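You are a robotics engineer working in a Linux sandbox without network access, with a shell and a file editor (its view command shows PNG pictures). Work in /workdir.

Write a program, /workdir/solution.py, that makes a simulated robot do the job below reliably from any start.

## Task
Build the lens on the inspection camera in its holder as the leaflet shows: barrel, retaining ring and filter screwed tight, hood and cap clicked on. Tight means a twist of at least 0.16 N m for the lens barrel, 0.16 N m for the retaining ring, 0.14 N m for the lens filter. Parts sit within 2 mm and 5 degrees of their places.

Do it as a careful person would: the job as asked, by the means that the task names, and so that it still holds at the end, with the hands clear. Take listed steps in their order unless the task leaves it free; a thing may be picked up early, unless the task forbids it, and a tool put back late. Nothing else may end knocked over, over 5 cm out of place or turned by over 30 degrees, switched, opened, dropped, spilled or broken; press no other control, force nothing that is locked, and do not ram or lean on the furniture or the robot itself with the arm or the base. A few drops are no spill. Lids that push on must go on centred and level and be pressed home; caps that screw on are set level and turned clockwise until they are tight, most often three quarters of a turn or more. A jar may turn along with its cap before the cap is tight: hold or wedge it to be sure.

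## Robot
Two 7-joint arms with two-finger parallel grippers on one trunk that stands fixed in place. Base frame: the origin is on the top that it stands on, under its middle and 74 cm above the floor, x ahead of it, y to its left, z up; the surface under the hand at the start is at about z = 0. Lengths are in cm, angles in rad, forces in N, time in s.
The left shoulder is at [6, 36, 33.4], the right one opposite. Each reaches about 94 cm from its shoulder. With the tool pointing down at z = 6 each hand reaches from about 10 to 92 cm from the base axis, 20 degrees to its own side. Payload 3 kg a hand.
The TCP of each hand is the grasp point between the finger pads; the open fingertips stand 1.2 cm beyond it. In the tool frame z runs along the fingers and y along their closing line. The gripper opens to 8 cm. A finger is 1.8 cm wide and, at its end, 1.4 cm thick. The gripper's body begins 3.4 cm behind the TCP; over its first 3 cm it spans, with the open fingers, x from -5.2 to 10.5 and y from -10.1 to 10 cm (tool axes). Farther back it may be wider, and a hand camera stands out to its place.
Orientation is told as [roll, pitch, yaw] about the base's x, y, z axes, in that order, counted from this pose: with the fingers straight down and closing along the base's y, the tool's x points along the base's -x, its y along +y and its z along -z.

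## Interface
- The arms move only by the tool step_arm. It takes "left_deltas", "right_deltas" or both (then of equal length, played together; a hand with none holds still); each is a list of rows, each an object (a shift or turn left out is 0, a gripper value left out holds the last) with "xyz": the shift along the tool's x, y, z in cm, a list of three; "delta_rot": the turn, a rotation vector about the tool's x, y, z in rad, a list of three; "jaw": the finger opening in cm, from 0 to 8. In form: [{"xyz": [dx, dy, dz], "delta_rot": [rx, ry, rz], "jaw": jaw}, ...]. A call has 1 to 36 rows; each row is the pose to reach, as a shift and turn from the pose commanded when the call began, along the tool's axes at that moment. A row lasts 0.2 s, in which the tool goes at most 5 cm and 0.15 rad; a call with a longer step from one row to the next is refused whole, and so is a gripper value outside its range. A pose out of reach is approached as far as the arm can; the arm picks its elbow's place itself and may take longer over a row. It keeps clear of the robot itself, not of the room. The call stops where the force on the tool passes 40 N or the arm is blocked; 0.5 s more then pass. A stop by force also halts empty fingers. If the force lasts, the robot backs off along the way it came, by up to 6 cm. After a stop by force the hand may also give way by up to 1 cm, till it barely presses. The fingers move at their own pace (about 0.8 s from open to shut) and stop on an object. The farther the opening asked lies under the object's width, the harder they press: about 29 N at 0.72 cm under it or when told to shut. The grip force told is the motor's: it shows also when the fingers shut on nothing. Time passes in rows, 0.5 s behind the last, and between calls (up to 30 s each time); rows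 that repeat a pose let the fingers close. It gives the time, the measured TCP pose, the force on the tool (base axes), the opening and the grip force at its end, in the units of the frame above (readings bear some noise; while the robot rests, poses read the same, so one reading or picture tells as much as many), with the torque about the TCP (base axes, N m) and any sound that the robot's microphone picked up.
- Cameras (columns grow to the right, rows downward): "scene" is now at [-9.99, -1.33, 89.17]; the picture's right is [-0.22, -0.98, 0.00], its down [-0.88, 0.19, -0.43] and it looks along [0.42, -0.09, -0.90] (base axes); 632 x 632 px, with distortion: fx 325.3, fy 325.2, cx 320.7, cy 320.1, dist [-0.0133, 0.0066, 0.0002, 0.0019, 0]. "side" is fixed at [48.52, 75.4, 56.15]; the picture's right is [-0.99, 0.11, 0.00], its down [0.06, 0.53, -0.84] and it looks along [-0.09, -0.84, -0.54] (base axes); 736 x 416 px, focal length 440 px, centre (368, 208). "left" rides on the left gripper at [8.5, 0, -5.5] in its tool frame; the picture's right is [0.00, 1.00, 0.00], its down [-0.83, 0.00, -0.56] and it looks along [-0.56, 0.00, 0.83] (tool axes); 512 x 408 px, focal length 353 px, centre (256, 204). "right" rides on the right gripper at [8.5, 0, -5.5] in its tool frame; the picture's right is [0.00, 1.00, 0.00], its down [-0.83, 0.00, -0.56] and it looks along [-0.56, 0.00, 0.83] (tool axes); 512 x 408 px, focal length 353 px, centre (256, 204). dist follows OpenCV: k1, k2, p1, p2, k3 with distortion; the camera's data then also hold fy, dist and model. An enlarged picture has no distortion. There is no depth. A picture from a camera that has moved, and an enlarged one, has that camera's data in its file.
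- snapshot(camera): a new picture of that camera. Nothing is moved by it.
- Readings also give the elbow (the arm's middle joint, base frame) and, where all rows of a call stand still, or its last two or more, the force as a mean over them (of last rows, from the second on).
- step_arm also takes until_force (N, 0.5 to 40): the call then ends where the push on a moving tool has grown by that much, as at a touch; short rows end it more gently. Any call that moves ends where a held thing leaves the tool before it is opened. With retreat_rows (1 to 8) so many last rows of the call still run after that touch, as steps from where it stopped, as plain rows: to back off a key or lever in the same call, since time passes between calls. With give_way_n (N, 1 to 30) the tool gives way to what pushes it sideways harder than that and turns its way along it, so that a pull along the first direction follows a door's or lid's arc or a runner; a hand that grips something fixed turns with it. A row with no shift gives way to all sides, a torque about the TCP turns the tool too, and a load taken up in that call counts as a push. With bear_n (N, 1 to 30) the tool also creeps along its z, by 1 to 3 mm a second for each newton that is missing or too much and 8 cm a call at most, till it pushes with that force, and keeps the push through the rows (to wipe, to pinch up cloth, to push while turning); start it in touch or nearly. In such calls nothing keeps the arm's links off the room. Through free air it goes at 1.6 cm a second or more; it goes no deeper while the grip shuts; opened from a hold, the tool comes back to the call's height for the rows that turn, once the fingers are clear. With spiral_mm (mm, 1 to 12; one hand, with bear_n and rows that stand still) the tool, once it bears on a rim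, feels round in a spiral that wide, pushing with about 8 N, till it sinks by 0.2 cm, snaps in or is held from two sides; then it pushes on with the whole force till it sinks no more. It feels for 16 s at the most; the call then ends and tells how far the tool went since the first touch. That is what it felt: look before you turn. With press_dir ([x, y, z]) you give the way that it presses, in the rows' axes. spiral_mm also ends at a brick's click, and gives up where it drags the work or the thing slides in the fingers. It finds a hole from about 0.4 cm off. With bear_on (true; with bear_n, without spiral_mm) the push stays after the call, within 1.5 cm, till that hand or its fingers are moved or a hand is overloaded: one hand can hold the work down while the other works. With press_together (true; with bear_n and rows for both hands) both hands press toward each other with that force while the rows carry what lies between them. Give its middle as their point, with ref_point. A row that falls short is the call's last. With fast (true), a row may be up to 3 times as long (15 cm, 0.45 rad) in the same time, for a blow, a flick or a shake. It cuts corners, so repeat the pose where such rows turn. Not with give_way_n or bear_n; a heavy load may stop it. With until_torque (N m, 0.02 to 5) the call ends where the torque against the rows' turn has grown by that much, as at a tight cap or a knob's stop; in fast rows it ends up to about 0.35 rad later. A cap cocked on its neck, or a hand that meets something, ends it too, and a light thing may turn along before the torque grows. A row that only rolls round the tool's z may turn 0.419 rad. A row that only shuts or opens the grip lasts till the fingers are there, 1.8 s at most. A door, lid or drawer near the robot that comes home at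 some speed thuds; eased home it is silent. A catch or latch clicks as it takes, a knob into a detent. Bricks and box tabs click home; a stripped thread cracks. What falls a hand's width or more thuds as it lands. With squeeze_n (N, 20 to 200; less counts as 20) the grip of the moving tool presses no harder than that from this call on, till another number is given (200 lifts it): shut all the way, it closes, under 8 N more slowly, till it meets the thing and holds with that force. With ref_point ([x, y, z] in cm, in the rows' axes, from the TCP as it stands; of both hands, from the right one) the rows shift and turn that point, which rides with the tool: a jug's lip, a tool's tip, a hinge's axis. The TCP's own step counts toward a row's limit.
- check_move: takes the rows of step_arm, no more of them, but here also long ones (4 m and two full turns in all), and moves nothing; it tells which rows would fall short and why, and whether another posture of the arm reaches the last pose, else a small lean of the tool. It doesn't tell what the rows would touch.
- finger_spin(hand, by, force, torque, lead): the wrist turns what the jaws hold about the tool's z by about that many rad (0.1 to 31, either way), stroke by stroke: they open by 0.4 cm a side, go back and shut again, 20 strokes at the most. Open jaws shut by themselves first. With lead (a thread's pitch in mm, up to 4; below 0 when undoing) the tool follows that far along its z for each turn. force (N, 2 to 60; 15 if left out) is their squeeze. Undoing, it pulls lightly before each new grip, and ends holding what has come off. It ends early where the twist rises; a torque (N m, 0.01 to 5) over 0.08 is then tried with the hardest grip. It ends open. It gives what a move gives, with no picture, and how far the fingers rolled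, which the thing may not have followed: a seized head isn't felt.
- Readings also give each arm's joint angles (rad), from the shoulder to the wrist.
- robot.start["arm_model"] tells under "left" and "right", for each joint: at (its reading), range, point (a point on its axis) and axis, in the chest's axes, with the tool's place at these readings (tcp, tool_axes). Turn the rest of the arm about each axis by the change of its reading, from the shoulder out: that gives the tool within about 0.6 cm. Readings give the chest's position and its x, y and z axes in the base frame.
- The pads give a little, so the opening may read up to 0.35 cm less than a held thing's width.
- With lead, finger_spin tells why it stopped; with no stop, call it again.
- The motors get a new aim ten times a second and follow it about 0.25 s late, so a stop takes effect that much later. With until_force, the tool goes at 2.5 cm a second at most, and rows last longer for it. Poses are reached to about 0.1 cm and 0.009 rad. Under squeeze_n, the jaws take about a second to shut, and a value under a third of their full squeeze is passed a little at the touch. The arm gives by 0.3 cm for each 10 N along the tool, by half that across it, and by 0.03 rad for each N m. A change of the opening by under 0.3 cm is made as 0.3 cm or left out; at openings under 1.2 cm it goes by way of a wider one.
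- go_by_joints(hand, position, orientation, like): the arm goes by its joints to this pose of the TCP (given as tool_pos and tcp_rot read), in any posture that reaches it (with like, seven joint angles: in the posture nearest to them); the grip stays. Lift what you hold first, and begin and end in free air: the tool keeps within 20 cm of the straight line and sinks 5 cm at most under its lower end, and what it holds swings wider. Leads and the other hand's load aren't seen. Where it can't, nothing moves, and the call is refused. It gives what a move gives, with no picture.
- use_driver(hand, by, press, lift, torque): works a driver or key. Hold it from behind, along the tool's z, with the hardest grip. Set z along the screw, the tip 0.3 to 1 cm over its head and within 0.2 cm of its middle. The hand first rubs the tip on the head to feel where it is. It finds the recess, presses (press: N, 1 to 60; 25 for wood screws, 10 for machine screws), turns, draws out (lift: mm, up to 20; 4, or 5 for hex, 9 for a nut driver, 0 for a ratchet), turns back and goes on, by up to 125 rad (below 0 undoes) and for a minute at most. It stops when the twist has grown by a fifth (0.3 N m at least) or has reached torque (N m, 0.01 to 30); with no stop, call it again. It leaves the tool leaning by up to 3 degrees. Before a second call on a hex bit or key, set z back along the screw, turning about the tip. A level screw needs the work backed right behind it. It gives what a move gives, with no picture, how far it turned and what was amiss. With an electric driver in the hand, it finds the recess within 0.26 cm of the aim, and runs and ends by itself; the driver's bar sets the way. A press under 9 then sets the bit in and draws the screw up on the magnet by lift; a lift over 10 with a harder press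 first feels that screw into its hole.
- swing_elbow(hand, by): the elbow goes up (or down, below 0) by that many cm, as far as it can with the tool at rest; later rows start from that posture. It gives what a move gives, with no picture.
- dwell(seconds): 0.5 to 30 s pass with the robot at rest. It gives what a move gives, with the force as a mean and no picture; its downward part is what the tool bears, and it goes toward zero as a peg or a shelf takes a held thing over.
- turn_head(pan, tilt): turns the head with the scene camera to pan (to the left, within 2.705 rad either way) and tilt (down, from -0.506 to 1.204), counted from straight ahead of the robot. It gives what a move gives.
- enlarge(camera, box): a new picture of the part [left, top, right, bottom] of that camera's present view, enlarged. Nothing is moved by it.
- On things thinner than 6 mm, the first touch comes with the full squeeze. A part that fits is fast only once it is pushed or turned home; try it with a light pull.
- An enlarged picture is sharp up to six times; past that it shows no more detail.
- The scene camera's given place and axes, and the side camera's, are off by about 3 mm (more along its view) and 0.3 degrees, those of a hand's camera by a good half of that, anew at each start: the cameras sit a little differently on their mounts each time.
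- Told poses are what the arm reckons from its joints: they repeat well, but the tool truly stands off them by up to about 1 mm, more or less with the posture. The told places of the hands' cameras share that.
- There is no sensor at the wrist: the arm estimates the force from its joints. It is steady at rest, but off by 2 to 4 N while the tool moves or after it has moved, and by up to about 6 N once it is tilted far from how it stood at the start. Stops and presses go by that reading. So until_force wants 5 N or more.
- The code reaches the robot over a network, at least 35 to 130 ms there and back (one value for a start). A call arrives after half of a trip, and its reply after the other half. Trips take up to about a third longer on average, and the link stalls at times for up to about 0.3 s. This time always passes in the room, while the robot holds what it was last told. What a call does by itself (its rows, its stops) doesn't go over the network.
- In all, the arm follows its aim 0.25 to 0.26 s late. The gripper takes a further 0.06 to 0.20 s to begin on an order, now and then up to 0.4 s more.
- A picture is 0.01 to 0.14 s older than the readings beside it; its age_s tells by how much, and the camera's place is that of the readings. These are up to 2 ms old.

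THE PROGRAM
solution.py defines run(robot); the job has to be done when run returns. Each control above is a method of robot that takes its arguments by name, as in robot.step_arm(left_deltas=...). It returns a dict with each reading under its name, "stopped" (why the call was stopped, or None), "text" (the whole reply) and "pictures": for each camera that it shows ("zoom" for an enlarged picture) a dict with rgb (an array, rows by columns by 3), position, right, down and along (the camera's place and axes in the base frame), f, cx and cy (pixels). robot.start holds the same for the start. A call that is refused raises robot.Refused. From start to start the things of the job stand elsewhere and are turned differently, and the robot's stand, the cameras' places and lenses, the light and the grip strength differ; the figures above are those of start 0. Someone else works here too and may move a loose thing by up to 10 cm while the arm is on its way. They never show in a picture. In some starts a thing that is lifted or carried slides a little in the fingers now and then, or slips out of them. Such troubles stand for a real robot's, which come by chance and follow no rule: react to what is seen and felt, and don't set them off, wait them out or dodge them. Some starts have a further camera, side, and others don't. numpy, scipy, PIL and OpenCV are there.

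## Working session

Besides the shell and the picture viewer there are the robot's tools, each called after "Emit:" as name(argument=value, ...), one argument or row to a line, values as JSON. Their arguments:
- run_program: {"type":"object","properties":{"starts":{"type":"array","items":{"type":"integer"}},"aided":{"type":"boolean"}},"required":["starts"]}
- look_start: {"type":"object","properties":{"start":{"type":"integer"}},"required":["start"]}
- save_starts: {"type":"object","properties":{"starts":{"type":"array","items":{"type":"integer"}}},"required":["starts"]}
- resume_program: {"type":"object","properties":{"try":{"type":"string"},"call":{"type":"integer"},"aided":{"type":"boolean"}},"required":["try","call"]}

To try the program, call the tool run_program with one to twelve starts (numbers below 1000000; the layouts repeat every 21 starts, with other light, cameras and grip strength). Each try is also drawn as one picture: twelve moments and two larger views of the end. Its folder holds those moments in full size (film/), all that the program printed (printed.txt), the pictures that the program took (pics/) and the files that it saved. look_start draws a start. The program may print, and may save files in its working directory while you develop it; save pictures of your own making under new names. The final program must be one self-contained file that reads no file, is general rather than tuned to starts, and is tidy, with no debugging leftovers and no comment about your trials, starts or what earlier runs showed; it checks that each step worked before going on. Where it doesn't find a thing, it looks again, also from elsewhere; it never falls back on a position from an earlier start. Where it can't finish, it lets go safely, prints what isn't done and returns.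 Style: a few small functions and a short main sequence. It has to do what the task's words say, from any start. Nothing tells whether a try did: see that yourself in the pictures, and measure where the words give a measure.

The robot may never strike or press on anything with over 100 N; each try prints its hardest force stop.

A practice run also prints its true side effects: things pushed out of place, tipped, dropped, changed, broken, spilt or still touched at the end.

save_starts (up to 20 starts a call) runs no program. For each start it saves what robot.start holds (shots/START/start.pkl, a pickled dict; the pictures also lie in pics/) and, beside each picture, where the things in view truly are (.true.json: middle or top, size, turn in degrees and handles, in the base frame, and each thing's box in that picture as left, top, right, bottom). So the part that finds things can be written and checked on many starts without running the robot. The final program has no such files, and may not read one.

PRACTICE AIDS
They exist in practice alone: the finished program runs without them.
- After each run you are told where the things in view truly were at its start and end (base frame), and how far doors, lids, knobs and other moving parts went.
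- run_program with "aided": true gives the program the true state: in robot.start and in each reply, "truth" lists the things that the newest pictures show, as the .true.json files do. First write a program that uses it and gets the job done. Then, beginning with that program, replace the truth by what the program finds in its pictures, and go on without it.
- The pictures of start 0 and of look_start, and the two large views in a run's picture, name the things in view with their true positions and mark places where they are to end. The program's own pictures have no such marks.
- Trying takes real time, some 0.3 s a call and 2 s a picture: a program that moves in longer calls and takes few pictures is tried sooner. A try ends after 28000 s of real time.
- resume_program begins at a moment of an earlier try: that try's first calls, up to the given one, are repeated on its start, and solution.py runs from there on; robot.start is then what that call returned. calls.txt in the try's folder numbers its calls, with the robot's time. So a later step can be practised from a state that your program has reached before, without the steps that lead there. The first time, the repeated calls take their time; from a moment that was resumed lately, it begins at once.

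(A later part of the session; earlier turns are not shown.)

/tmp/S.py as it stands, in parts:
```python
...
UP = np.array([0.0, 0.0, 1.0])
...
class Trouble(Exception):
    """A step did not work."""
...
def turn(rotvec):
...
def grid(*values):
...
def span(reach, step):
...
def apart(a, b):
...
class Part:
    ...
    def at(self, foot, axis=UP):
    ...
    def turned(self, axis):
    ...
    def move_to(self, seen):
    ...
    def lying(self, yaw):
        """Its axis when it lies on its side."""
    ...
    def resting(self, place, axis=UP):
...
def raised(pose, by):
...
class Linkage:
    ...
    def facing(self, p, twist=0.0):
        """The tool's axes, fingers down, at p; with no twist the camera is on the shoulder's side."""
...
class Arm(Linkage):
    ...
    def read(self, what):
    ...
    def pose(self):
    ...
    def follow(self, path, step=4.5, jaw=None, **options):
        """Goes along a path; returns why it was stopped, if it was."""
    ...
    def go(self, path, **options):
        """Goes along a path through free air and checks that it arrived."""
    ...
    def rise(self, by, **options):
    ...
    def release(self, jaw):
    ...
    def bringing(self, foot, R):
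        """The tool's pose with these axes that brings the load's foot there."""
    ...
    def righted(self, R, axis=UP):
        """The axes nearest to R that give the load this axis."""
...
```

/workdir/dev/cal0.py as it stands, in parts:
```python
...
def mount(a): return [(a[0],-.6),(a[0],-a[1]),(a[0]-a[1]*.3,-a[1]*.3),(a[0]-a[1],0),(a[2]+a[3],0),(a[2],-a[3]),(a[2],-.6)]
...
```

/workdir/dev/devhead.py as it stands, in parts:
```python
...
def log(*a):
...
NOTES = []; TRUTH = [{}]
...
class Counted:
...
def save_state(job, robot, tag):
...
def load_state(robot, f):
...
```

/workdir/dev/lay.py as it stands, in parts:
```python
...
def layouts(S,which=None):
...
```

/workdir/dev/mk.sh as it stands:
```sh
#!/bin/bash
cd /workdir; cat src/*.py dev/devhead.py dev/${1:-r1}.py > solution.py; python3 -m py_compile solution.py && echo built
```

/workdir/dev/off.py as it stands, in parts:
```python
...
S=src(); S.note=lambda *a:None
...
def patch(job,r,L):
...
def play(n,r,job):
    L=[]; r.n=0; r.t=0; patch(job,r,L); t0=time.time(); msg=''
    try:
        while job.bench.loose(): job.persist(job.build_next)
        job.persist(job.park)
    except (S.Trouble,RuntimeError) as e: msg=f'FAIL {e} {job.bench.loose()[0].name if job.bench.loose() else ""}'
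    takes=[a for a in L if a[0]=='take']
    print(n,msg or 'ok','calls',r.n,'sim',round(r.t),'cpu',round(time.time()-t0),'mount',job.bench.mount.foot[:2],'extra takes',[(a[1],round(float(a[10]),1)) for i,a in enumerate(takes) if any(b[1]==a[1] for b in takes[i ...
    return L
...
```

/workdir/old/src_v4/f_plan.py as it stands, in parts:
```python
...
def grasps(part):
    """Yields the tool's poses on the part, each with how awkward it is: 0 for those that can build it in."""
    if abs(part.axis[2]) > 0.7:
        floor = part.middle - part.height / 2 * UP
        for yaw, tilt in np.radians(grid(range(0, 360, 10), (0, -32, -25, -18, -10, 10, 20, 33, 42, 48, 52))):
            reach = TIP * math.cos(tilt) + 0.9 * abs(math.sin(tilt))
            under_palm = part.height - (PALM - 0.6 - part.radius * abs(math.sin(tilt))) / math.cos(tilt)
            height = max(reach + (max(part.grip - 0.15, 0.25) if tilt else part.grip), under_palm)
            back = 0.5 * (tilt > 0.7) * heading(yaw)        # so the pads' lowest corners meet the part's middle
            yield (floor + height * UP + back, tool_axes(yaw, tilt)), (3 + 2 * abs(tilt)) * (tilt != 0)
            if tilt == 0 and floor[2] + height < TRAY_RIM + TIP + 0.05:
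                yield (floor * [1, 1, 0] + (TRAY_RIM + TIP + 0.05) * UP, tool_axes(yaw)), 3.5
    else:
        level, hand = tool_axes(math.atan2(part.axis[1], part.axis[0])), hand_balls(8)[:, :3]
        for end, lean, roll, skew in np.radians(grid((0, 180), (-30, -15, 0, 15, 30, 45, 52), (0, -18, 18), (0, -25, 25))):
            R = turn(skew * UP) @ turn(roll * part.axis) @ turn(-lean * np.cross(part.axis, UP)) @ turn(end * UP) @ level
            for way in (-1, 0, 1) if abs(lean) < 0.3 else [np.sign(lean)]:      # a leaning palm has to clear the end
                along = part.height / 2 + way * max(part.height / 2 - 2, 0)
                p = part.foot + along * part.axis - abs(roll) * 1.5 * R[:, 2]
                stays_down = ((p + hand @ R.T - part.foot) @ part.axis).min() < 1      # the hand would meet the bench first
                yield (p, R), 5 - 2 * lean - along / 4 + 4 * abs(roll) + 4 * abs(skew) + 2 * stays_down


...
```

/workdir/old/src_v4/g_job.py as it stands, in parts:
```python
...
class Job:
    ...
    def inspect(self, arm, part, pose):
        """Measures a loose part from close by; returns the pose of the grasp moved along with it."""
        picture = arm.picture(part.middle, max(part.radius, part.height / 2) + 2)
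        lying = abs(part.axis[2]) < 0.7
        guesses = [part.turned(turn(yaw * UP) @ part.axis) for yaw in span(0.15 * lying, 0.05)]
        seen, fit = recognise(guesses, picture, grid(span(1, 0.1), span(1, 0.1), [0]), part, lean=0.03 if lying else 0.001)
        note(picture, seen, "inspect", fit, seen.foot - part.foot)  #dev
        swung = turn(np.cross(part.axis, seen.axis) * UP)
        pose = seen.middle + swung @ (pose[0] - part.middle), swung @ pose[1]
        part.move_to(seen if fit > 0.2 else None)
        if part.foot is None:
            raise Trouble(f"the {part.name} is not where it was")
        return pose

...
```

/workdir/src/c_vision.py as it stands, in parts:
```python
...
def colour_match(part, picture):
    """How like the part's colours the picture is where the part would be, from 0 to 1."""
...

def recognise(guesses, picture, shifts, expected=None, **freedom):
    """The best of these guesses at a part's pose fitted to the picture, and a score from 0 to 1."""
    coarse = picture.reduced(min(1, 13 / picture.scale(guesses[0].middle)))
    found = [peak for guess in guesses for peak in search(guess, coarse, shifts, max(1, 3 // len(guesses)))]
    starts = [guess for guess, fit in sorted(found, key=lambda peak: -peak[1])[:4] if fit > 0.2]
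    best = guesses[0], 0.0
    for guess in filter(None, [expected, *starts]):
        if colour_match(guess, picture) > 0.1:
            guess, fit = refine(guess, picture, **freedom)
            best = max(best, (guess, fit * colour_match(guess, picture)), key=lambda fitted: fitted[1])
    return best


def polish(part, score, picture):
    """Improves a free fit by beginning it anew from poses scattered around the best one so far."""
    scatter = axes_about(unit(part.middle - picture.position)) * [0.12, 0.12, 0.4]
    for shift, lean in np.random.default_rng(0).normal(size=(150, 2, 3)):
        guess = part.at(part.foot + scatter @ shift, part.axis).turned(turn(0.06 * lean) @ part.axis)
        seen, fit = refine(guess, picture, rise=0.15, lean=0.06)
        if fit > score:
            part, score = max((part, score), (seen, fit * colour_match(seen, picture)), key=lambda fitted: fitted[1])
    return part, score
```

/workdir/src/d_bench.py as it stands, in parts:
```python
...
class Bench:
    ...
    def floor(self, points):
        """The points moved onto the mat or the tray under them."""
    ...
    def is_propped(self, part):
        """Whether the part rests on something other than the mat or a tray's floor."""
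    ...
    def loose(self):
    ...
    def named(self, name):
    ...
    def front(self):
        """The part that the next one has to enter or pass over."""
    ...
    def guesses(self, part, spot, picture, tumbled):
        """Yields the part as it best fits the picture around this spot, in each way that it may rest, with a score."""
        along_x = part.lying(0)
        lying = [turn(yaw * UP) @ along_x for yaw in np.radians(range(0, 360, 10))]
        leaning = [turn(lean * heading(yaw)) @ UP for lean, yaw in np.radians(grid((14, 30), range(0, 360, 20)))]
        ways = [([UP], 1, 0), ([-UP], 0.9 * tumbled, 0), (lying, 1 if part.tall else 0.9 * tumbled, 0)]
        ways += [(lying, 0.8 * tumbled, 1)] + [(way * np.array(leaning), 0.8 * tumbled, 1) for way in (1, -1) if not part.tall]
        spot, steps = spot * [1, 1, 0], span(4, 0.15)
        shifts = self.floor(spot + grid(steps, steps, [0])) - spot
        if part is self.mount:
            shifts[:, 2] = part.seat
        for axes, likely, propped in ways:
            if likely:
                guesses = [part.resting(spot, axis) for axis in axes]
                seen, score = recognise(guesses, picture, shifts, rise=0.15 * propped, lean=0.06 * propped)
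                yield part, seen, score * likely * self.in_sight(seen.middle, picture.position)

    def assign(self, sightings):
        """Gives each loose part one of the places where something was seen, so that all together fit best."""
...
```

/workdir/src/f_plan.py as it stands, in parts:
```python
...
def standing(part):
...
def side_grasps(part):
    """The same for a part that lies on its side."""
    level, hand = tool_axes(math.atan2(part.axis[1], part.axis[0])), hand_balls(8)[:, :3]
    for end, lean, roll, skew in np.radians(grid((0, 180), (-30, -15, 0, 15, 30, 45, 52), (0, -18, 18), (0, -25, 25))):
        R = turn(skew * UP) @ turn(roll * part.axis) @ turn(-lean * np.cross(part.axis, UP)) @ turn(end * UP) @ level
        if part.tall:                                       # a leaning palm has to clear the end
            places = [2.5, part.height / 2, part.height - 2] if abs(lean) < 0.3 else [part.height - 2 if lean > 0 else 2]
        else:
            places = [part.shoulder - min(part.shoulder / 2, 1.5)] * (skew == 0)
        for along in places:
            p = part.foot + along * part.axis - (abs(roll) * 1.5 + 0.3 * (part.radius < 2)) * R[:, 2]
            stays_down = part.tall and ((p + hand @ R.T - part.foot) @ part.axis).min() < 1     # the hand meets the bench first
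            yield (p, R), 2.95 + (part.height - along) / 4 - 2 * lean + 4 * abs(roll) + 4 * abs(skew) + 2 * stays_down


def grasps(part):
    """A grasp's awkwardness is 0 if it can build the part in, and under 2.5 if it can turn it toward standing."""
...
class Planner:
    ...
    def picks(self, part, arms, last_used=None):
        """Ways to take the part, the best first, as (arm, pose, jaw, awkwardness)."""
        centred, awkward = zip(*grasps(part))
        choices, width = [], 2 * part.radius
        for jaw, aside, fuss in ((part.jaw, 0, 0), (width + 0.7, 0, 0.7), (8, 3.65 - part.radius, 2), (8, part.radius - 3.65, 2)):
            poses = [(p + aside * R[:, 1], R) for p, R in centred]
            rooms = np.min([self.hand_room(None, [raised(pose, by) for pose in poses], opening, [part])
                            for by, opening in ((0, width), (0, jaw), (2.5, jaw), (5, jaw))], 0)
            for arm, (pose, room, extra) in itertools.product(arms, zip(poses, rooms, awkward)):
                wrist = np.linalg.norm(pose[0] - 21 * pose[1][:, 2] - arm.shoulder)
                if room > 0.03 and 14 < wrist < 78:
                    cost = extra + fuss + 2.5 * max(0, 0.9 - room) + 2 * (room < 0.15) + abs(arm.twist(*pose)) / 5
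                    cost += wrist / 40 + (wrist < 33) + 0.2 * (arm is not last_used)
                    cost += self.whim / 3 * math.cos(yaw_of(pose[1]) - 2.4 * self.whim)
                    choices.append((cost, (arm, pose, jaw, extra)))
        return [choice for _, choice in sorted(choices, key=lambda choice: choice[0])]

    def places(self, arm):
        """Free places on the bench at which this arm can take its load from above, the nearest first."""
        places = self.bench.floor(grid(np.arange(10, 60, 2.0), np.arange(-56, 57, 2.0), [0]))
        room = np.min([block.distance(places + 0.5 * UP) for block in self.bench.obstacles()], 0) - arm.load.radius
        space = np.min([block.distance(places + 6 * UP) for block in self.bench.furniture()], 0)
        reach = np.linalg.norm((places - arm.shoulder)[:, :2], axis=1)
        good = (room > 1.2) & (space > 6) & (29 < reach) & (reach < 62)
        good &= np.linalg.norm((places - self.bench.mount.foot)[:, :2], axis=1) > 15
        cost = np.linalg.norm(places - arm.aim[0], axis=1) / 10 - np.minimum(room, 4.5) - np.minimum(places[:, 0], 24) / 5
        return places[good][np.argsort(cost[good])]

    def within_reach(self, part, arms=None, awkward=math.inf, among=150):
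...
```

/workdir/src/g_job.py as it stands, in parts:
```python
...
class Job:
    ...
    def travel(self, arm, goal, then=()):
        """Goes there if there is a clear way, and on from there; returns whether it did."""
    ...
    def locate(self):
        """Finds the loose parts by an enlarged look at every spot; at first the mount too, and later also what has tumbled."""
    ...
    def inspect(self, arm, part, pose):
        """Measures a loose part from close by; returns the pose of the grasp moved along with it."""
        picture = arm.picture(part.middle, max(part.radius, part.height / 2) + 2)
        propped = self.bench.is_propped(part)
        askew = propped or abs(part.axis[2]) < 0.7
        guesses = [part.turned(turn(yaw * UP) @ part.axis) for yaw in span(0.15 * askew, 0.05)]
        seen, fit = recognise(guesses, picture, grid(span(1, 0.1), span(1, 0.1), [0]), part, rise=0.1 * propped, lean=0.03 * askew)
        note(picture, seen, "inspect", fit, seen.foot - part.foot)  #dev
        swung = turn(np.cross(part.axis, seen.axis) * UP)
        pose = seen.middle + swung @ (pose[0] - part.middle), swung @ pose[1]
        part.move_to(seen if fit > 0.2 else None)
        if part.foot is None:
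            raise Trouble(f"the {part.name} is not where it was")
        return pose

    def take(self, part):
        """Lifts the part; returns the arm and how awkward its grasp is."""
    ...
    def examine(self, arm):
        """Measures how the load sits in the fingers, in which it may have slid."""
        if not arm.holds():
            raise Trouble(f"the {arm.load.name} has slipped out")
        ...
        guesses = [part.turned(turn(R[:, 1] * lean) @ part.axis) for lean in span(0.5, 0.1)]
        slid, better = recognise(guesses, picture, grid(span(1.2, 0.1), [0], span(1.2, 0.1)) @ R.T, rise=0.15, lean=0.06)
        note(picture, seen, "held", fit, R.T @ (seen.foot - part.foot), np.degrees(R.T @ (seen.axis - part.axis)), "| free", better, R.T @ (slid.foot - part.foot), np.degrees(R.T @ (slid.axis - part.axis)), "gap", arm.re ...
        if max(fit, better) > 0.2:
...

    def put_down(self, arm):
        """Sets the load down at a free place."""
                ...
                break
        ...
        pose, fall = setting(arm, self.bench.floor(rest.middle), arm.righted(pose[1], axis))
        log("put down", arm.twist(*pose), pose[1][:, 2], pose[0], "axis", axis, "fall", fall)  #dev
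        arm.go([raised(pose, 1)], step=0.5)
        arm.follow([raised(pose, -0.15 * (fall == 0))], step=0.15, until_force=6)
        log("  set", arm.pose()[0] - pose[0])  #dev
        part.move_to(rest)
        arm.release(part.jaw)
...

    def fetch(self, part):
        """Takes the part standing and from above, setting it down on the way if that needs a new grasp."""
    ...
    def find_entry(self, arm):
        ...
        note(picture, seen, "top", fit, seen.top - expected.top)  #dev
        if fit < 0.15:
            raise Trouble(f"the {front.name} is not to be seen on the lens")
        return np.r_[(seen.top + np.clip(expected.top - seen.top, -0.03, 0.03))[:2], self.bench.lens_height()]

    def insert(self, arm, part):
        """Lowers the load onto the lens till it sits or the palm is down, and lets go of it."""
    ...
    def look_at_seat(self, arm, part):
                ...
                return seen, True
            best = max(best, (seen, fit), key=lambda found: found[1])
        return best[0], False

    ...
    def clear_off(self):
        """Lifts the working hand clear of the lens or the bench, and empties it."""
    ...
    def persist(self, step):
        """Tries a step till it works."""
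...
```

```bash
cd /workdir && python3 - <<'EOF'
def sub(f, a, b):
    s=open(f).read(); assert s.count(a)==1, (f, a, s.count(a)); open(f,'w').write(s.replace(a,b))
f='src/g_job.py'
sub(f,'''        propped = self.bench.is_propped(part)
        askew = propped or abs(part.axis[2]) < 0.7
        guesses = [part.turned(turn(yaw * UP) @ part.axis) for yaw in span(0.15 * askew, 0.05)]
        seen, fit = recognise(guesses, picture, grid(span(1, 0.1), span(1, 0.1), [0]), part, rise=0.1 * propped, lean=0.03 * askew)
''','''        lying = abs(part.axis[2]) < 0.7
        guesses = [part.turned(turn(yaw * UP) @ part.axis) for yaw in span(0.15 * lying, 0.05)]
        seen, fit = recognise(guesses, picture, grid(span(1, 0.1), span(1, 0.1), [0]), part, lean=0.03 * lying)
        if self.bench.is_propped(part):
            seen, fit = polish(seen, fit, picture)
''')
sub(f,'''        slid, better = recognise(guesses, picture, grid(span(1.2, 0.1), [0], span(1.2, 0.1)) @ R.T, rise=0.15, lean=0.06)
''','''        free = recognise(guesses, picture, grid(span(1.2, 0.1), [0], span(1.2, 0.1)) @ R.T, rise=0.15, lean=0.06)
        slid, better = best_of(polish(*free, picture), polish(seen, fit, picture))
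''')
sub(f,'''        arm.go([raised(pose, 1)], step=0.5)
        arm.follow([raised(pose, -0.15 * (fall == 0))], step=0.15, until_force=6)
        log("  set", arm.pose()[0] - pose[0])  #dev
''','''        arm.go([raised(pose, 1)], step=0.5, until_force=12)
        arm.follow([raised(pose, -0.15 * (fall == 0))], step=0.15, until_force=6)
        log("  set", arm.pose()[0] - pose[0])  #dev
        if arm.pose()[0][2] > pose[0][2] + 0.7:
            raise Trouble(f"something is in the way of the {part.name}")
''')
sub(f,'''        if fit < 0.15:
            raise Trouble(f"the {front.name} is not to be seen on the lens")
''','''        if fit < 0.15:
            if self.planner.whim and front.joint == "set" and front is not self.bench.mount:
                self.bench.built.pop().move_to(None)        # not seen again: it may have been knocked off
            raise Trouble(f"the {front.name} is not to be seen on the lens")
''')
sub(f,"best = max(best, (seen, fit), key=lambda found: found[1])","best = best_of(best, (seen, fit))")
f='src/c_vision.py'
sub(f,'''def recognise(''','''def best_of(*fits):
    return max(fits, key=lambda fit: fit[1])


def recognise(''')
sub(f,"best = max(best, (guess, fit * colour_match(guess, picture)), key=lambda fitted: fitted[1])","best = best_of(best, (guess, fit * colour_match(guess, picture)))")
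sub(f,"part, score = max((part, score), (seen, fit * colour_match(seen, picture)), key=lambda fitted: fitted[1])","part, score = best_of((part, score), (seen, fit * colour_match(seen, picture)))")
f='src/d_bench.py'
sub(f,'''rise=0.15 * propped, lean=0.06 * propped)
''','''rise=0.15 * propped, lean=0.06 * propped)
                if propped and score > 0.15:
                    seen, score = polish(seen, score, picture)
''')
f='src/f_plan.py'
sub(f,'''        centred, awkward = zip(*grasps(part))
''','''        centred, awkward = zip(*grasps(part))
        awkward = np.add(awkward, self.bench.is_propped(part))
''')
sub(f,'''np.minimum(places[:, 0], 24) / 5
''','''np.minimum(places[:, 0], 24) / 5
        cost += self.whim * np.cos(places[:, 1] / 3 + 2.4 * self.whim)
''')
EOF
cat > dev/r2.py <<'EOF'


def tumble(job, name, how):
    """practice only: leaves a part lying, upside down or on a tray's rim"""
    b = job.bench; part = b.named(name); log('FAULT', name, how)
    if how == 'rim':
        arm, awk = job.take(part)
        spots = [t.middle + t.axes @ (np.array([k * 4, way * (t.half[1] + off), 0]) if t.half[0] > t.half[1] else np.array([way * (t.half[0] + off), k * 4, 0])) for t in b.trays for k in (0, 1, -1, 2, -2) for way in (1, -1) for off in [0.6 if part.radius < 2 else -2.1]]
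        for s in spots:
            if min(apart(s, p.middle) for p in b.loose() if p.foot is not None) > 8 and apart(s, b.mount.foot) > 15:
                if job.travel(arm, arm.bringing(s * [1, 1, 0] + 3.5 * UP, arm.righted(arm.facing(s)))): break
        arm.go([raised(arm.aim, -1.7)]); part.move_to(part.at(s * [1, 1, 0] + UP)); arm.release(8); arm.rise(5)
        return
    job.inspect = lambda arm, part, pose: pose; job.examine = lambda arm: None
    try:
        part.move_to(part.turned(-UP))
        for _ in range(4):
            job.put_down(job.take(part)[0])
            if standing(part) or how == 'lying' and abs(part.axis[2]) < 0.7: break
    finally:
        del job.inspect, job.examine


FAULTS = [('rear lens cell', 'over'), ('short spacer', 'lying'), ('third lens cell', 'rim'), ('lens filter', 'over'), ('lens hood', 'lying'), ('dust cap', 'over'), ('retaining ring', 'rim'), ('focus ring', 'lying')]


def run(robot):
    robot = Counted(robot); t0 = time.time()
    job = load_state(robot, '/workdir/dev/state.pkl') if robot.start['clock'] > 1 else Job(robot)
    try:
        if job.bench.mount.foot is None:
            job.persist(job.survey); save_state(job, robot, 0)
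            for name, how in FAULTS:
                try: job.clear_off(); tumble(job, name, how)
                except Trouble as t: log('FAULT', 'failed', t)
            job.clear_off(); save_state(job, robot, 'tumbled')
        places = {name: job.bench.named(name).foot for name, _ in FAULTS}
        for name, _ in FAULTS: job.bench.named(name).move_to(None)
        job.locate(); save_state(job, robot, 'located')
        while job.bench.loose():
            job.persist(job.build_next); save_state(job, robot, len(job.bench.built))
    except Trouble as trouble:
        print("GAVE UP", trouble)
    finally:
        save_state(job, robot, 'end')
        pickle.dump(NOTES, open('notes.pkl', 'wb'))
    job.persist(job.park)
    print("END calls", robot.n, "real", round(time.time() - t0), "cpu", round(time.process_time()))
EOF
cat > dev/off2.py <<'EOF'
# offline: one part of each layout turned over / laid down; can it be fetched?
from off import *
S.log=lambda *a:None
rng=np.random.default_rng(int(sys.argv[1]))
for n,r,job in layouts(S,[int(v) for v in sys.argv[2:]]):
    L=[]; patch(job,r,L); b=job.bench
    for k in rng.choice([0,1,2,3,4,5,6,8,9,10,11,12,13,14],3,replace=False):
        p=b.parts[k]; how=rng.choice(['over','lying']); del L[:]; t0=time.time()
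        p.move_to(p.resting(b.floor(p.middle), -S.UP if how=='over' else p.lying(rng.uniform(0,6.28))))
        try:
            arm=job.persist(lambda: job.fetch(p)); job.put_down(arm); msg='ok'
        except (S.Trouble,RuntimeError,AttributeError) as e: msg=f'FAIL {e}'
        print(n,p.name,how,msg,round(time.time()-t0),[round(float(a[10]),1) if a[0]=='take' else (round(np.degrees(np.arccos(-a[2][2]))),round(np.degrees(np.arccos(np.clip(a[5][2],-1,1)))),round(float(a[7]),1)) for a in L if a[0] in('take','put down')][:12],set(str(a[2]) for a in L if a[0]=='TROUBLE'),flush=True)
        if msg!='ok': break
EOF
(timeout 500 python3 dev/off2.py 1 0 1 2 3 4 5 > out/offA.txt 2>&1 &) ; timeout 500 python3 dev/off2.py 2 6 7 8 9 10 11 > out/offB.txt 2>&1; cat out/offA.txt out/offB.txt
```

```text
Traceback (most recent call last):
  File "/workdir/dev/off2.py", line 11, in <module>
    arm=job.persist(lambda: job.fetch(p)); job.put_down(arm); msg='ok'
  File "/tmp/S.py", line 1447, in persist
    return step()
  File "/workdir/dev/off2.py", line 11, in <lambda>
    arm=job.persist(lambda: job.fetch(p)); job.put_down(arm); msg='ok'
                            ~~~~~~~~~^^^
  File "/tmp/S.py", line 1291, in fetch
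    arm, awkward = self.take(part)
                   ~~~~~~~~~^^^^^^
  File "/tmp/S.py", line 1228, in take
    for arm, pose, jaw, awkward in self.planner.picks(part, self.arms, self.active)[:150]:
                                   ~~~~~~~~~~~~~~~~~~^^^^^^^^^^^^^^^^^^^^^^^^^^^^^^
  File "/tmp/S.py", line 1021, in picks
    centred, awkward = zip(*grasps(part))
                       ~~~^^^^^^^^^^^^^^^
  File "/tmp/S.py", line 919, in side_grasps
    places = [part.shoulder - min(part.shoulder / 2, 1.5)] * (skew == 0)
             ~~~~~~~~~~~~~~~~~~~~~~~~~~~~~~~~~~~~~~~~~~~~~~^~~~~~~~~~~~~
TypeError: can't multiply sequence by non-int of type 'numpy.bool'
```

```bash
cd /workdir && python3 - <<'EOF'
def sub(f, a, b):
    s=open(f).read(); assert s.count(a)==1, (f, a, s.count(a)); open(f,'w').write(s.replace(a,b))
f='src/f_plan.py'
sub(f,"places = [part.shoulder - min(part.shoulder / 2, 1.5)] * (skew == 0)","places = [] if skew else [part.shoulder / 2]")
sub(f,"(abs(roll) * 1.5 + 0.3 * (part.radius < 2)) * R[:, 2]","abs(roll) * 1.5 * R[:, 2]")
EOF
(timeout 500 python3 dev/off2.py 1 0 1 2 3 4 5 > out/offA.txt 2>&1 &) ; timeout 500 python3 dev/off2.py 2 6 7 8 9 10 11 > out/offB.txt 2>&1; sleep 20; cat out/offA.txt out/offB.txt
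```

```text
0 front lens cell over ok 3 [2.0, (38, 90, 0.0), 1.3, (18, 20, 0.4), 0.0, (0, 0, 0.0)] set()
0 long spacer lying ok 3 [2.7, (55, 20, 0.5), 0.0, (0, 0, 0.0)] set()
Traceback (most recent call last):
  File "/workdir/dev/off2.py", line 11, in <module>
    arm=job.persist(lambda: job.fetch(p)); job.put_down(arm); msg='ok'
  File "/tmp/S.py", line 1447, in persist
    return step()
  File "/workdir/dev/off2.py", line 11, in <lambda>
    arm=job.persist(lambda: job.fetch(p)); job.put_down(arm); msg='ok'
                            ~~~~~~~~~^^^
  File "/tmp/S.py", line 1291, in fetch
    arm, awkward = self.take(part)
                   ~~~~~~~~~^^^^^^
  File "/tmp/S.py", line 1228, in take
    for arm, pose, jaw, awkward in self.planner.picks(part, self.arms, self.active)[:150]:
                                   ~~~~~~~~~~~~~~~~~~^^^^^^^^^^^^^^^^^^^^^^^^^^^^^^
  File "/tmp/S.py", line 1021, in picks
    centred, awkward = zip(*grasps(part))
                            ~~~~~~^^^^^^
  File "/tmp/S.py", line 928, in grasps
    return end_grasps(part) if abs(part.axis[2]) > 0.7 else side_grasps(part)
                                   ~~~~~~~~~^^^
TypeError: 'NoneType' object is not subscriptable
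6 aperture stop lying ok 8 [4.2, (30, 90, 0.0), 2.6, (15, 90, 0.0), 2.6, (15, 90, 0.0), 2.6, (15, 90, 0.0), 2.6, (15, 90, 0.0), 2.6, (15, 90, 0.0)] {'the aperture stop cannot be taken from above'}
6 short spacer over ok 3 [2.0, (58, 90, 0.4), 1.5, (25, 20, 0.7), 0.0, (0, 0, 0.0)] set()
Traceback (most recent call last):
  File "/workdir/dev/off2.py", line 11, in <module>
    arm=job.persist(lambda: job.fetch(p)); job.put_down(arm); msg='ok'
  File "/tmp/S.py", line 1447, in persist
    return step()
  File "/workdir/dev/off2.py", line 11, in <lambda>
    arm=job.persist(lambda: job.fetch(p)); job.put_down(arm); msg='ok'
                            ~~~~~~~~~^^^
  File "/tmp/S.py", line 1291, in fetch
    arm, awkward = self.take(part)
                   ~~~~~~~~~^^^^^^
  File "/tmp/S.py", line 1228, in take
    for arm, pose, jaw, awkward in self.planner.picks(part, self.arms, self.active)[:150]:
                                   ~~~~~~~~~~~~~~~~~~^^^^^^^^^^^^^^^^^^^^^^^^^^^^^^
  File "/tmp/S.py", line 1021, in picks
    centred, awkward = zip(*grasps(part))
                            ~~~~~~^^^^^^
  File "/tmp/S.py", line 928, in grasps
    return end_grasps(part) if abs(part.axis[2]) > 0.7 else side_grasps(part)
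                                   ~~~~~~~~~^^^
TypeError: 'NoneType' object is not subscriptable
```

```bash
cd /workdir && python3 - <<'EOF'
def sub(f, a, b):
    s=open(f).read(); assert s.count(a)==1, (f, a, s.count(a)); open(f,'w').write(s.replace(a,b))
f='src/f_plan.py'
sub(f,'''            stays_down = part.tall and ((p + hand @ R.T - part.foot) @ part.axis).min() < 1     # the hand meets the bench first
''','''            stays_down = ((p + hand @ R.T - part.foot) @ part.axis).min() < 1 if part.tall else lean < 0.5
''')
sub('dev/off2.py',"except (S.Trouble,RuntimeError,AttributeError) as e: msg=f'FAIL {e}'","except (S.Trouble,RuntimeError,AttributeError,TypeError) as e: msg=f'FAIL {e} {was.middle} {was.axis}'; p.move_to(old)")
sub('dev/off2.py',"        try:\n","        was=S.replace(p)\n        try:\n")
sub('dev/off2.py',"del L[:];","del L[:]; old=S.replace(p);")
sub('dev/off2.py',"        if msg!='ok': break\n","")
EOF
(timeout 500 python3 dev/off2.py 1 0 1 2 3 4 5 > out/offA.txt 2>&1 &) ; timeout 500 python3 dev/off2.py 2 6 7 8 9 10 11 > out/offB.txt 2>&1; sleep 20; cat out/offA.txt out/offB.txt | cut -c1-220
```

```text
0 front lens cell over ok 3 [2.0, (38, 90, 0.0), 1.3, (18, 20, 0.4), 0.0, (0, 0, 0.0)] set()
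0 long spacer lying ok 3 [2.1, (25, 35, 0.2), 0.0, (0, 0, 0.0)] set()
0 retaining ring lying FAIL 'NoneType' object is not subscriptable [ 17.7  -22.2    2.39] [-0.89  0.46  0.  ] 0 [] {'the retaining ring is out of reach'}
1 aperture stop lying ok 3 [2.1, (25, 35, 0.4), 0.0, (0, 0, 0.0)] set()
1 dust cap lying ok 2 [5.1, (55, 35, 0.0), 0.0, (0, 0, 0.0)] set()
1 retaining ring lying ok 3 [1.5, (18, 20, 0.1), 0.0, (0, 0, 0.0)] set()
2 retaining ring over ok 6 [2.0, (38, 90, 0.0), 1.7, (25, 20, 0.1), 0.0, (0, 0, 0.0)] set()
2 short spacer lying FAIL 'NoneType' object is not subscriptable [18.  32.8  1.7] [-0.82  0.57  0.  ] 0 [] {'the short spacer is out of reach'}
2 long spacer over ok 3 [2.0, (58, 90, 0.4), 1.6, (25, 20, 0.4), 0.0, (0, 0, 0.0)] set()
3 second lens cell lying ok 3 [2.1, (25, 35, 0.3), 0.0, (0, 0, 0.0)] set()
3 iris ring over ok 5 [2.0, (35, 93, 0.0), 1.6, (29, 20, 0.1), 0.0, (0, 0, 0.0)] set()
3 retaining ring over ok 4 [2.0, (58, 90, 0.0), 2.2, (25, 35, 0.0), 0.0, (0, 0, 0.0)] set()
4 lens hood lying ok 3 [2.2, (37, 20, 0.0), 0.0, (0, 0, 0.0)] set()
4 short spacer lying FAIL 'NoneType' object is not subscriptable [24.8 18.7  2.5] [0.53 0.85 0.  ] 0 [] {'the short spacer is out of reach'}
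4 retaining ring over ok 5 [2.0, (38, 90, 0.0), 1.7, (25, 20, 0.1), 0.0, (0, 0, 0.0)] set()
5 long spacer over ok 4 [2.0, (38, 90, 0.0), 1.6, (25, 20, 0.4), 0.0, (0, 0, 0.0)] set()
5 aperture stop over ok 7 [5.0, (18, 180, 0.0), 2.0, (58, 90, 0.4), 2.1, (25, 35, 0.4), 0.0, (0, 0, 0.0)] set()
5 lens hood lying ok 2 [1.7, (22, 20, 0.0), 0.0, (0, 0, 0.0)] set()
6 aperture stop lying ok 7 [6.2, (30, 90, 0.0), 4.6, (15, 90, 0.0), 4.6, (15, 90, 0.0), 4.6, (15, 90, 0.0), 4.6, (15, 90, 0.0), 4.6, (15, 90, 0.0)] {'the aperture stop cannot be taken from above'}
6 short spacer over ok 3 [2.0, (58, 90, 0.4), 1.5, (25, 20, 0.7), 0.0, (0, 0, 0.0)] set()
6 retaining ring lying FAIL 'NoneType' object is not subscriptable [43.3   5.4   2.39] [-0.14 -0.99  0.  ] 0 [] {'the retaining ring is out of reach'}
7 lens hood over ok 4 [2.0, (61, 87, 0.0), 2.2, (37, 20, 0.0), 0.0, (0, 0, 0.0)] set()
7 second lens cell over ok 4 [2.0, (58, 90, 0.4), 2.1, (25, 35, 0.3), 0.0, (0, 0, 0.0)] set()
7 lens filter lying ok 10 [6.2, (30, 90, 0.0), 2.2, (25, 35, 0.0), 0.0, (0, 0, 0.0)] set()
8 aperture stop lying ok 2 [2.1, (40, 20, 0.6), 0.0, (0, 0, 0.0)] set()
8 retaining ring over ok 12 [2.0, (58, 90, 0.0), 1.7, (25, 20, 0.1), 0.0, (0, 0, 0.0)] set()
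8 short spacer lying ok 3 [1.3, (18, 20, 0.6), 0.0, (0, 0, 0.0)] set()
9 long spacer over ok 5 [2.0, (38, 90, 0.0), 2.1, (25, 35, 0.2), 0.0, (0, 0, 0.0)] set()
9 retaining ring over ok 5 [2.0, (38, 90, 0.0), 2.2, (25, 35, 0.0), 0.0, (0, 0, 0.0)] set()
9 scale ring over ok 4 [2.0, (38, 90, 0.0), 2.1, (25, 35, 0.0), 0.0, (0, 0, 0.0)] set()
10 front lens cell lying FAIL 'NoneType' object is not subscriptable [19.6 14.3  1.7] [-0.41  0.91  0.  ] 0 [] {'the front lens cell is out of reach'}
10 lens hood lying ok 5 [5.3, (52, 35, 0.0), 0.0, (0, 0, 0.0)] set()
10 focus ring lying ok 3 [1.9, (25, 20, 0.0), 0.0, (0, 0, 0.0)] set()
11 front lens cell over ok 3 [2.0, (58, 90, 0.4), 1.6, (25, 20, 0.5), 0.0, (0, 0, 0.0)] set()
11 short spacer over ok 9 [2.0, (58, 90, 0.4), 4.6, (55, 20, 0.8), 0.0, (0, 0, 0.0)] set()
11 scale ring lying ok 3 [5.1, (55, 35, 0.0), 0.0, (0, 0, 0.0)] set()
```

```bash
cd /workdir && python3 - <<'EOF'
def sub(f, a, b):
    s=open(f).read(); assert s.count(a)==1, (f, a, s.count(a)); open(f,'w').write(s.replace(a,b))
f='src/f_plan.py'
sub(f,'''            yield (p, R), 2.95 + (part.height - along) / 4 - 2 * lean + 4 * abs(roll) + 4 * abs(skew) + 2 * stays_down
''','''            awkward = 2.95 + (part.height - along) / 4 - 2 * lean + 4 * abs(roll) + 4 * abs(skew) + 2 * stays_down
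            yield (p, R), awkward
            if not part.tall:
                yield (p + 0.7 * UP, R), awkward + 2
''')
sub(f,"(0, -18, 18), (0, -25, 25))):","(0, -18, 18), (0, -25, 25))):")
EOF
(timeout 300 python3 dev/off2.py 1 0 1 2 3 4 5 > out/offA.txt 2>&1 &) ; timeout 300 python3 dev/off2.py 2 6 7 8 9 10 11 > out/offB.txt 2>&1; sleep 10; cat out/offA.txt out/offB.txt | cut -c1-220 | grep -E "FAIL|^(0|2|4|6|10) .*lying"; dev/mk.sh r2; rm -f log.txt
```

```text
0 long spacer lying ok 3 [2.1, (25, 35, 0.2), 0.0, (0, 0, 0.0)] set()
0 retaining ring lying ok 4 [8.5, (55, 35, 0.0), 0.0, (0, 0, 0.0)] set()
2 short spacer lying FAIL 'NoneType' object is not subscriptable [18.  32.8  1.7] [-0.82  0.57  0.  ] 1 [] {'the short spacer is out of reach'}
4 lens hood lying ok 3 [2.2, (37, 20, 0.0), 0.0, (0, 0, 0.0)] set()
4 short spacer lying ok 3 [5.3, (40, 20, 0.1), 0.0, (0, 0, 0.0)] set()
6 aperture stop lying ok 8 [6.2, (30, 90, 0.0), 4.6, (15, 90, 0.0), 4.6, (15, 90, 0.0), 4.6, (15, 90, 0.0), 4.6, (15, 90, 0.0), 4.6, (15, 90, 0.0)] {'the aperture stop cannot be taken from above'}
6 retaining ring lying ok 2 [6.8, (40, 35, 0.2), 0.0, (0, 0, 0.0)] set()
10 front lens cell lying ok 6 [8.4, (0, 90, 0.0), 2.1, (25, 35, 0.3), 0.0, (0, 0, 0.0)] set()
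10 lens hood lying ok 5 [5.3, (52, 35, 0.0), 0.0, (0, 0, 0.0)] set()
10 focus ring lying ok 3 [1.9, (25, 20, 0.0), 0.0, (0, 0, 0.0)] set()
built
```

Emit:
run_program(
  starts=[0],
  aided=true,
)

```text
start 0: the program ran to its end; ended at 2061 s after 1216 calls; force stops 0; side effects: none; picture: runs/040_start0/film.png
truly, at the start (base frame, cm): rear lens cell middle [48.9, 31.8, 0.7], turned 146.0 degrees; short spacer middle [45.3, -12.6, 0.6], turned -172.0 degrees; second lens cell middle [9.9, -10.2, 0.8], turned -55.0 degrees; aperture stop middle [38.8, -8.2, 0.7], turned -129.0 degrees; third lens cell middle [19.1, -12.1, 0.7], turned -47.0 degrees; long spacer middle [13.6, 6.1, 0.9], turned 151.0 degrees; front lens cell middle [28.0, 22.9, 1.6], turned 147.0 degrees; iris ring middle [18.1, -42.0, 0.7], turned -3.0 degrees; scale ring middle [25.5, -50.3, 1.4], turned -52.0 degrees; focus ring middle [39.0, -23.7, 2.6], turned 153.0 degrees; lens barrel middle [36.6, -46.7, 3.0], turned -155.0 degrees; retaining ring middle [17.7, -22.2, 1.0], turned -25.0 degrees; lens filter middle [29.7, -58.9, 0.7], turned -177.0 degrees; lens hood middle [48.9, -39.8, 1.3], turned 0.0 degrees; dust cap middle [32.4, 4.8, 1.5], turned 18.0 degrees; kit tray middle [32.0, -37.3, 0.9], turned -90.0 degrees
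truly, at the end (base frame, cm): rear lens cell middle [30.8, -12.9, 5.5], turned 115.0 degrees; short spacer middle [30.8, -12.9, 6.4], turned 118.0 degrees; second lens cell middle [30.8, -12.9, 7.4], turned -143.0 degrees; aperture stop middle [30.9, -12.9, 8.4], turned -155.0 degrees; third lens cell middle [31.0, -13.1, 9.8], turned -43.0 degrees; long spacer middle [30.3, 14.3, 1.7], turned 144.0 degrees; front lens cell middle [28.0, 22.9, 1.6], turned 147.0 degrees; iris ring middle [18.1, -42.0, 0.7], turned -3.0 degrees; scale ring middle [25.5, -50.3, 1.4], turned -52.0 degrees; focus ring middle [39.0, -23.7, 2.6], turned 153.0 degrees; lens barrel middle [36.2, -45.8, 3.0], turned 121.0 degrees; retaining ring middle [40.0, 7.2, 2.3], turned 94.0 degrees; lens filter middle [54.2, -55.8, 2.4], turned 37.0 degrees; lens hood middle [34.7, -26.5, 2.1], turned -83.0 degrees; dust cap middle [31.8, 4.1, 1.5], turned -136.0 degrees; leaflet middle [60.5, -11.2, 13.3], turned -92.0 degrees
ULT failed something bars the way to the focus ring
located 33 [] [('rear lens cell', array([49.57, 32.35,  0.7 ]), array([ 0.,  0., -1.]), np.float64(0.64)), ('short spacer', array([33.89, 14.38,  1.96]), array([-0.62, -0.79, -0.01]), np.float64(0.52)), ('third lens cell', array([20.6 , 11.08,  1.05]), array([-1.  , -0.01, -0.07]), np.float64(0.56)), ('lens barrel', array([ 36.22, -45.76,   2.82]), array([-0.9 , -0.44, -0.05]), np.float64(0.63)), ('focus ring', array([ 39.05, -23.57,   2.6 ]), array([0., 0., 1.]), np.float64(0.74)), ('retaining ring', array([40.15,  7.22,  2.19]), array([-0.28,  0.04,  0.96]), np.float64(0.6)), ('lens filter', array([ 54.35, -55.84,   2.16]), array([-0.6 ,  0.8 , -0.01]), np.float64(0.55)), ('lens hood', array([ 34.68, -26.44,   2.  ]), array([-0.01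,  0.03,  1.  ]), np.float64(0.66)), ('dust cap', array([31.85,  4.46,  2.14]), array([0.29, 0.07, 0.96]), np.float64(0.52))]
put down -2.06 [ 0.48  0.71 -0.52] [49.4  31.13  2.16] axis [0.57 0.82 0.  ] fall 0.44
put down 0.0 [ 0.42 -0.04 -0.91] [50.   32.    1.57] axis [ 0.34 -0.03  0.94] fall 0.54
put down 0.01 [ 0.33 -0.25 -0.91] [33.88 14.09  2.39] axis [ 0.45 -0.35  0.82] fall 0.13
put down -0.07 [-0.34  0.55 -0.77] [29.39 13.71  4.11] axis [ 0. -0. -1.] fall 0
put down 2.06 [-0.14 -0.79 -0.6 ] [32.22 15.02  3.34] axis [-0.17 -0.99  0.  ] fall 0
put down 0.51 [ 0.56 -0.13 -0.81] [29.96 14.06  2.41] axis [ 0.33 -0.07  0.94] fall 0.48
TROUBLE 921 the long spacer does not go in
put down -0.0 [-0.01 -0.   -1.  ] [ 16.   -15.94   1.76] axis [-0.  0.  1.] fall 0
TROUBLE 959 the long spacer does not go in
put down 0.0 [-0.    0.01 -1.  ] [29.99 13.99  2.6 ] axis [ 0. -0.  1.] fall 0
TROUBLE 1002 the long spacer does not go in
put down 0.0 [ 0. -0. -1.] [ 16.02 -10.1    1.78] axis [-0. -0.  1.] fall 0
TROUBLE 1040 the long spacer does not go in
put down -0.0 [-0.01 -0.01 -1.  ] [34.02 17.99  2.61] axis [-0. -0.  1.] fall 0
TROUBLE 1078 the long spacer does not go in
put down 0.0 [-0.    0.01 -1.  ] [15.98 -8.03  1.74] axis [ 0. -0.  1.] fall 0
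TROUBLE 1116 the long spacer does not go in
put down 0.0 [ 0.01  0.   -1.  ] [ 15.97 -15.92   1.76] axis [-0. -0.  1.] fall 0
TROUBLE 1156 the long spacer does not go in
put down 0.0 [ 0.   -0.01 -1.  ] [32.04 15.94  2.63] axis [-0.  0.  1.] fall 0
TROUBLE 1196 the long spacer does not go in
GAVE UP the long spacer does not go in
put down -0.0 [ 0.   -0.01 -1.  ] [29.99 14.03  2.61] axis [-0. -0.  1.] fall 0
END calls 1211 real 2609 cpu 991
```

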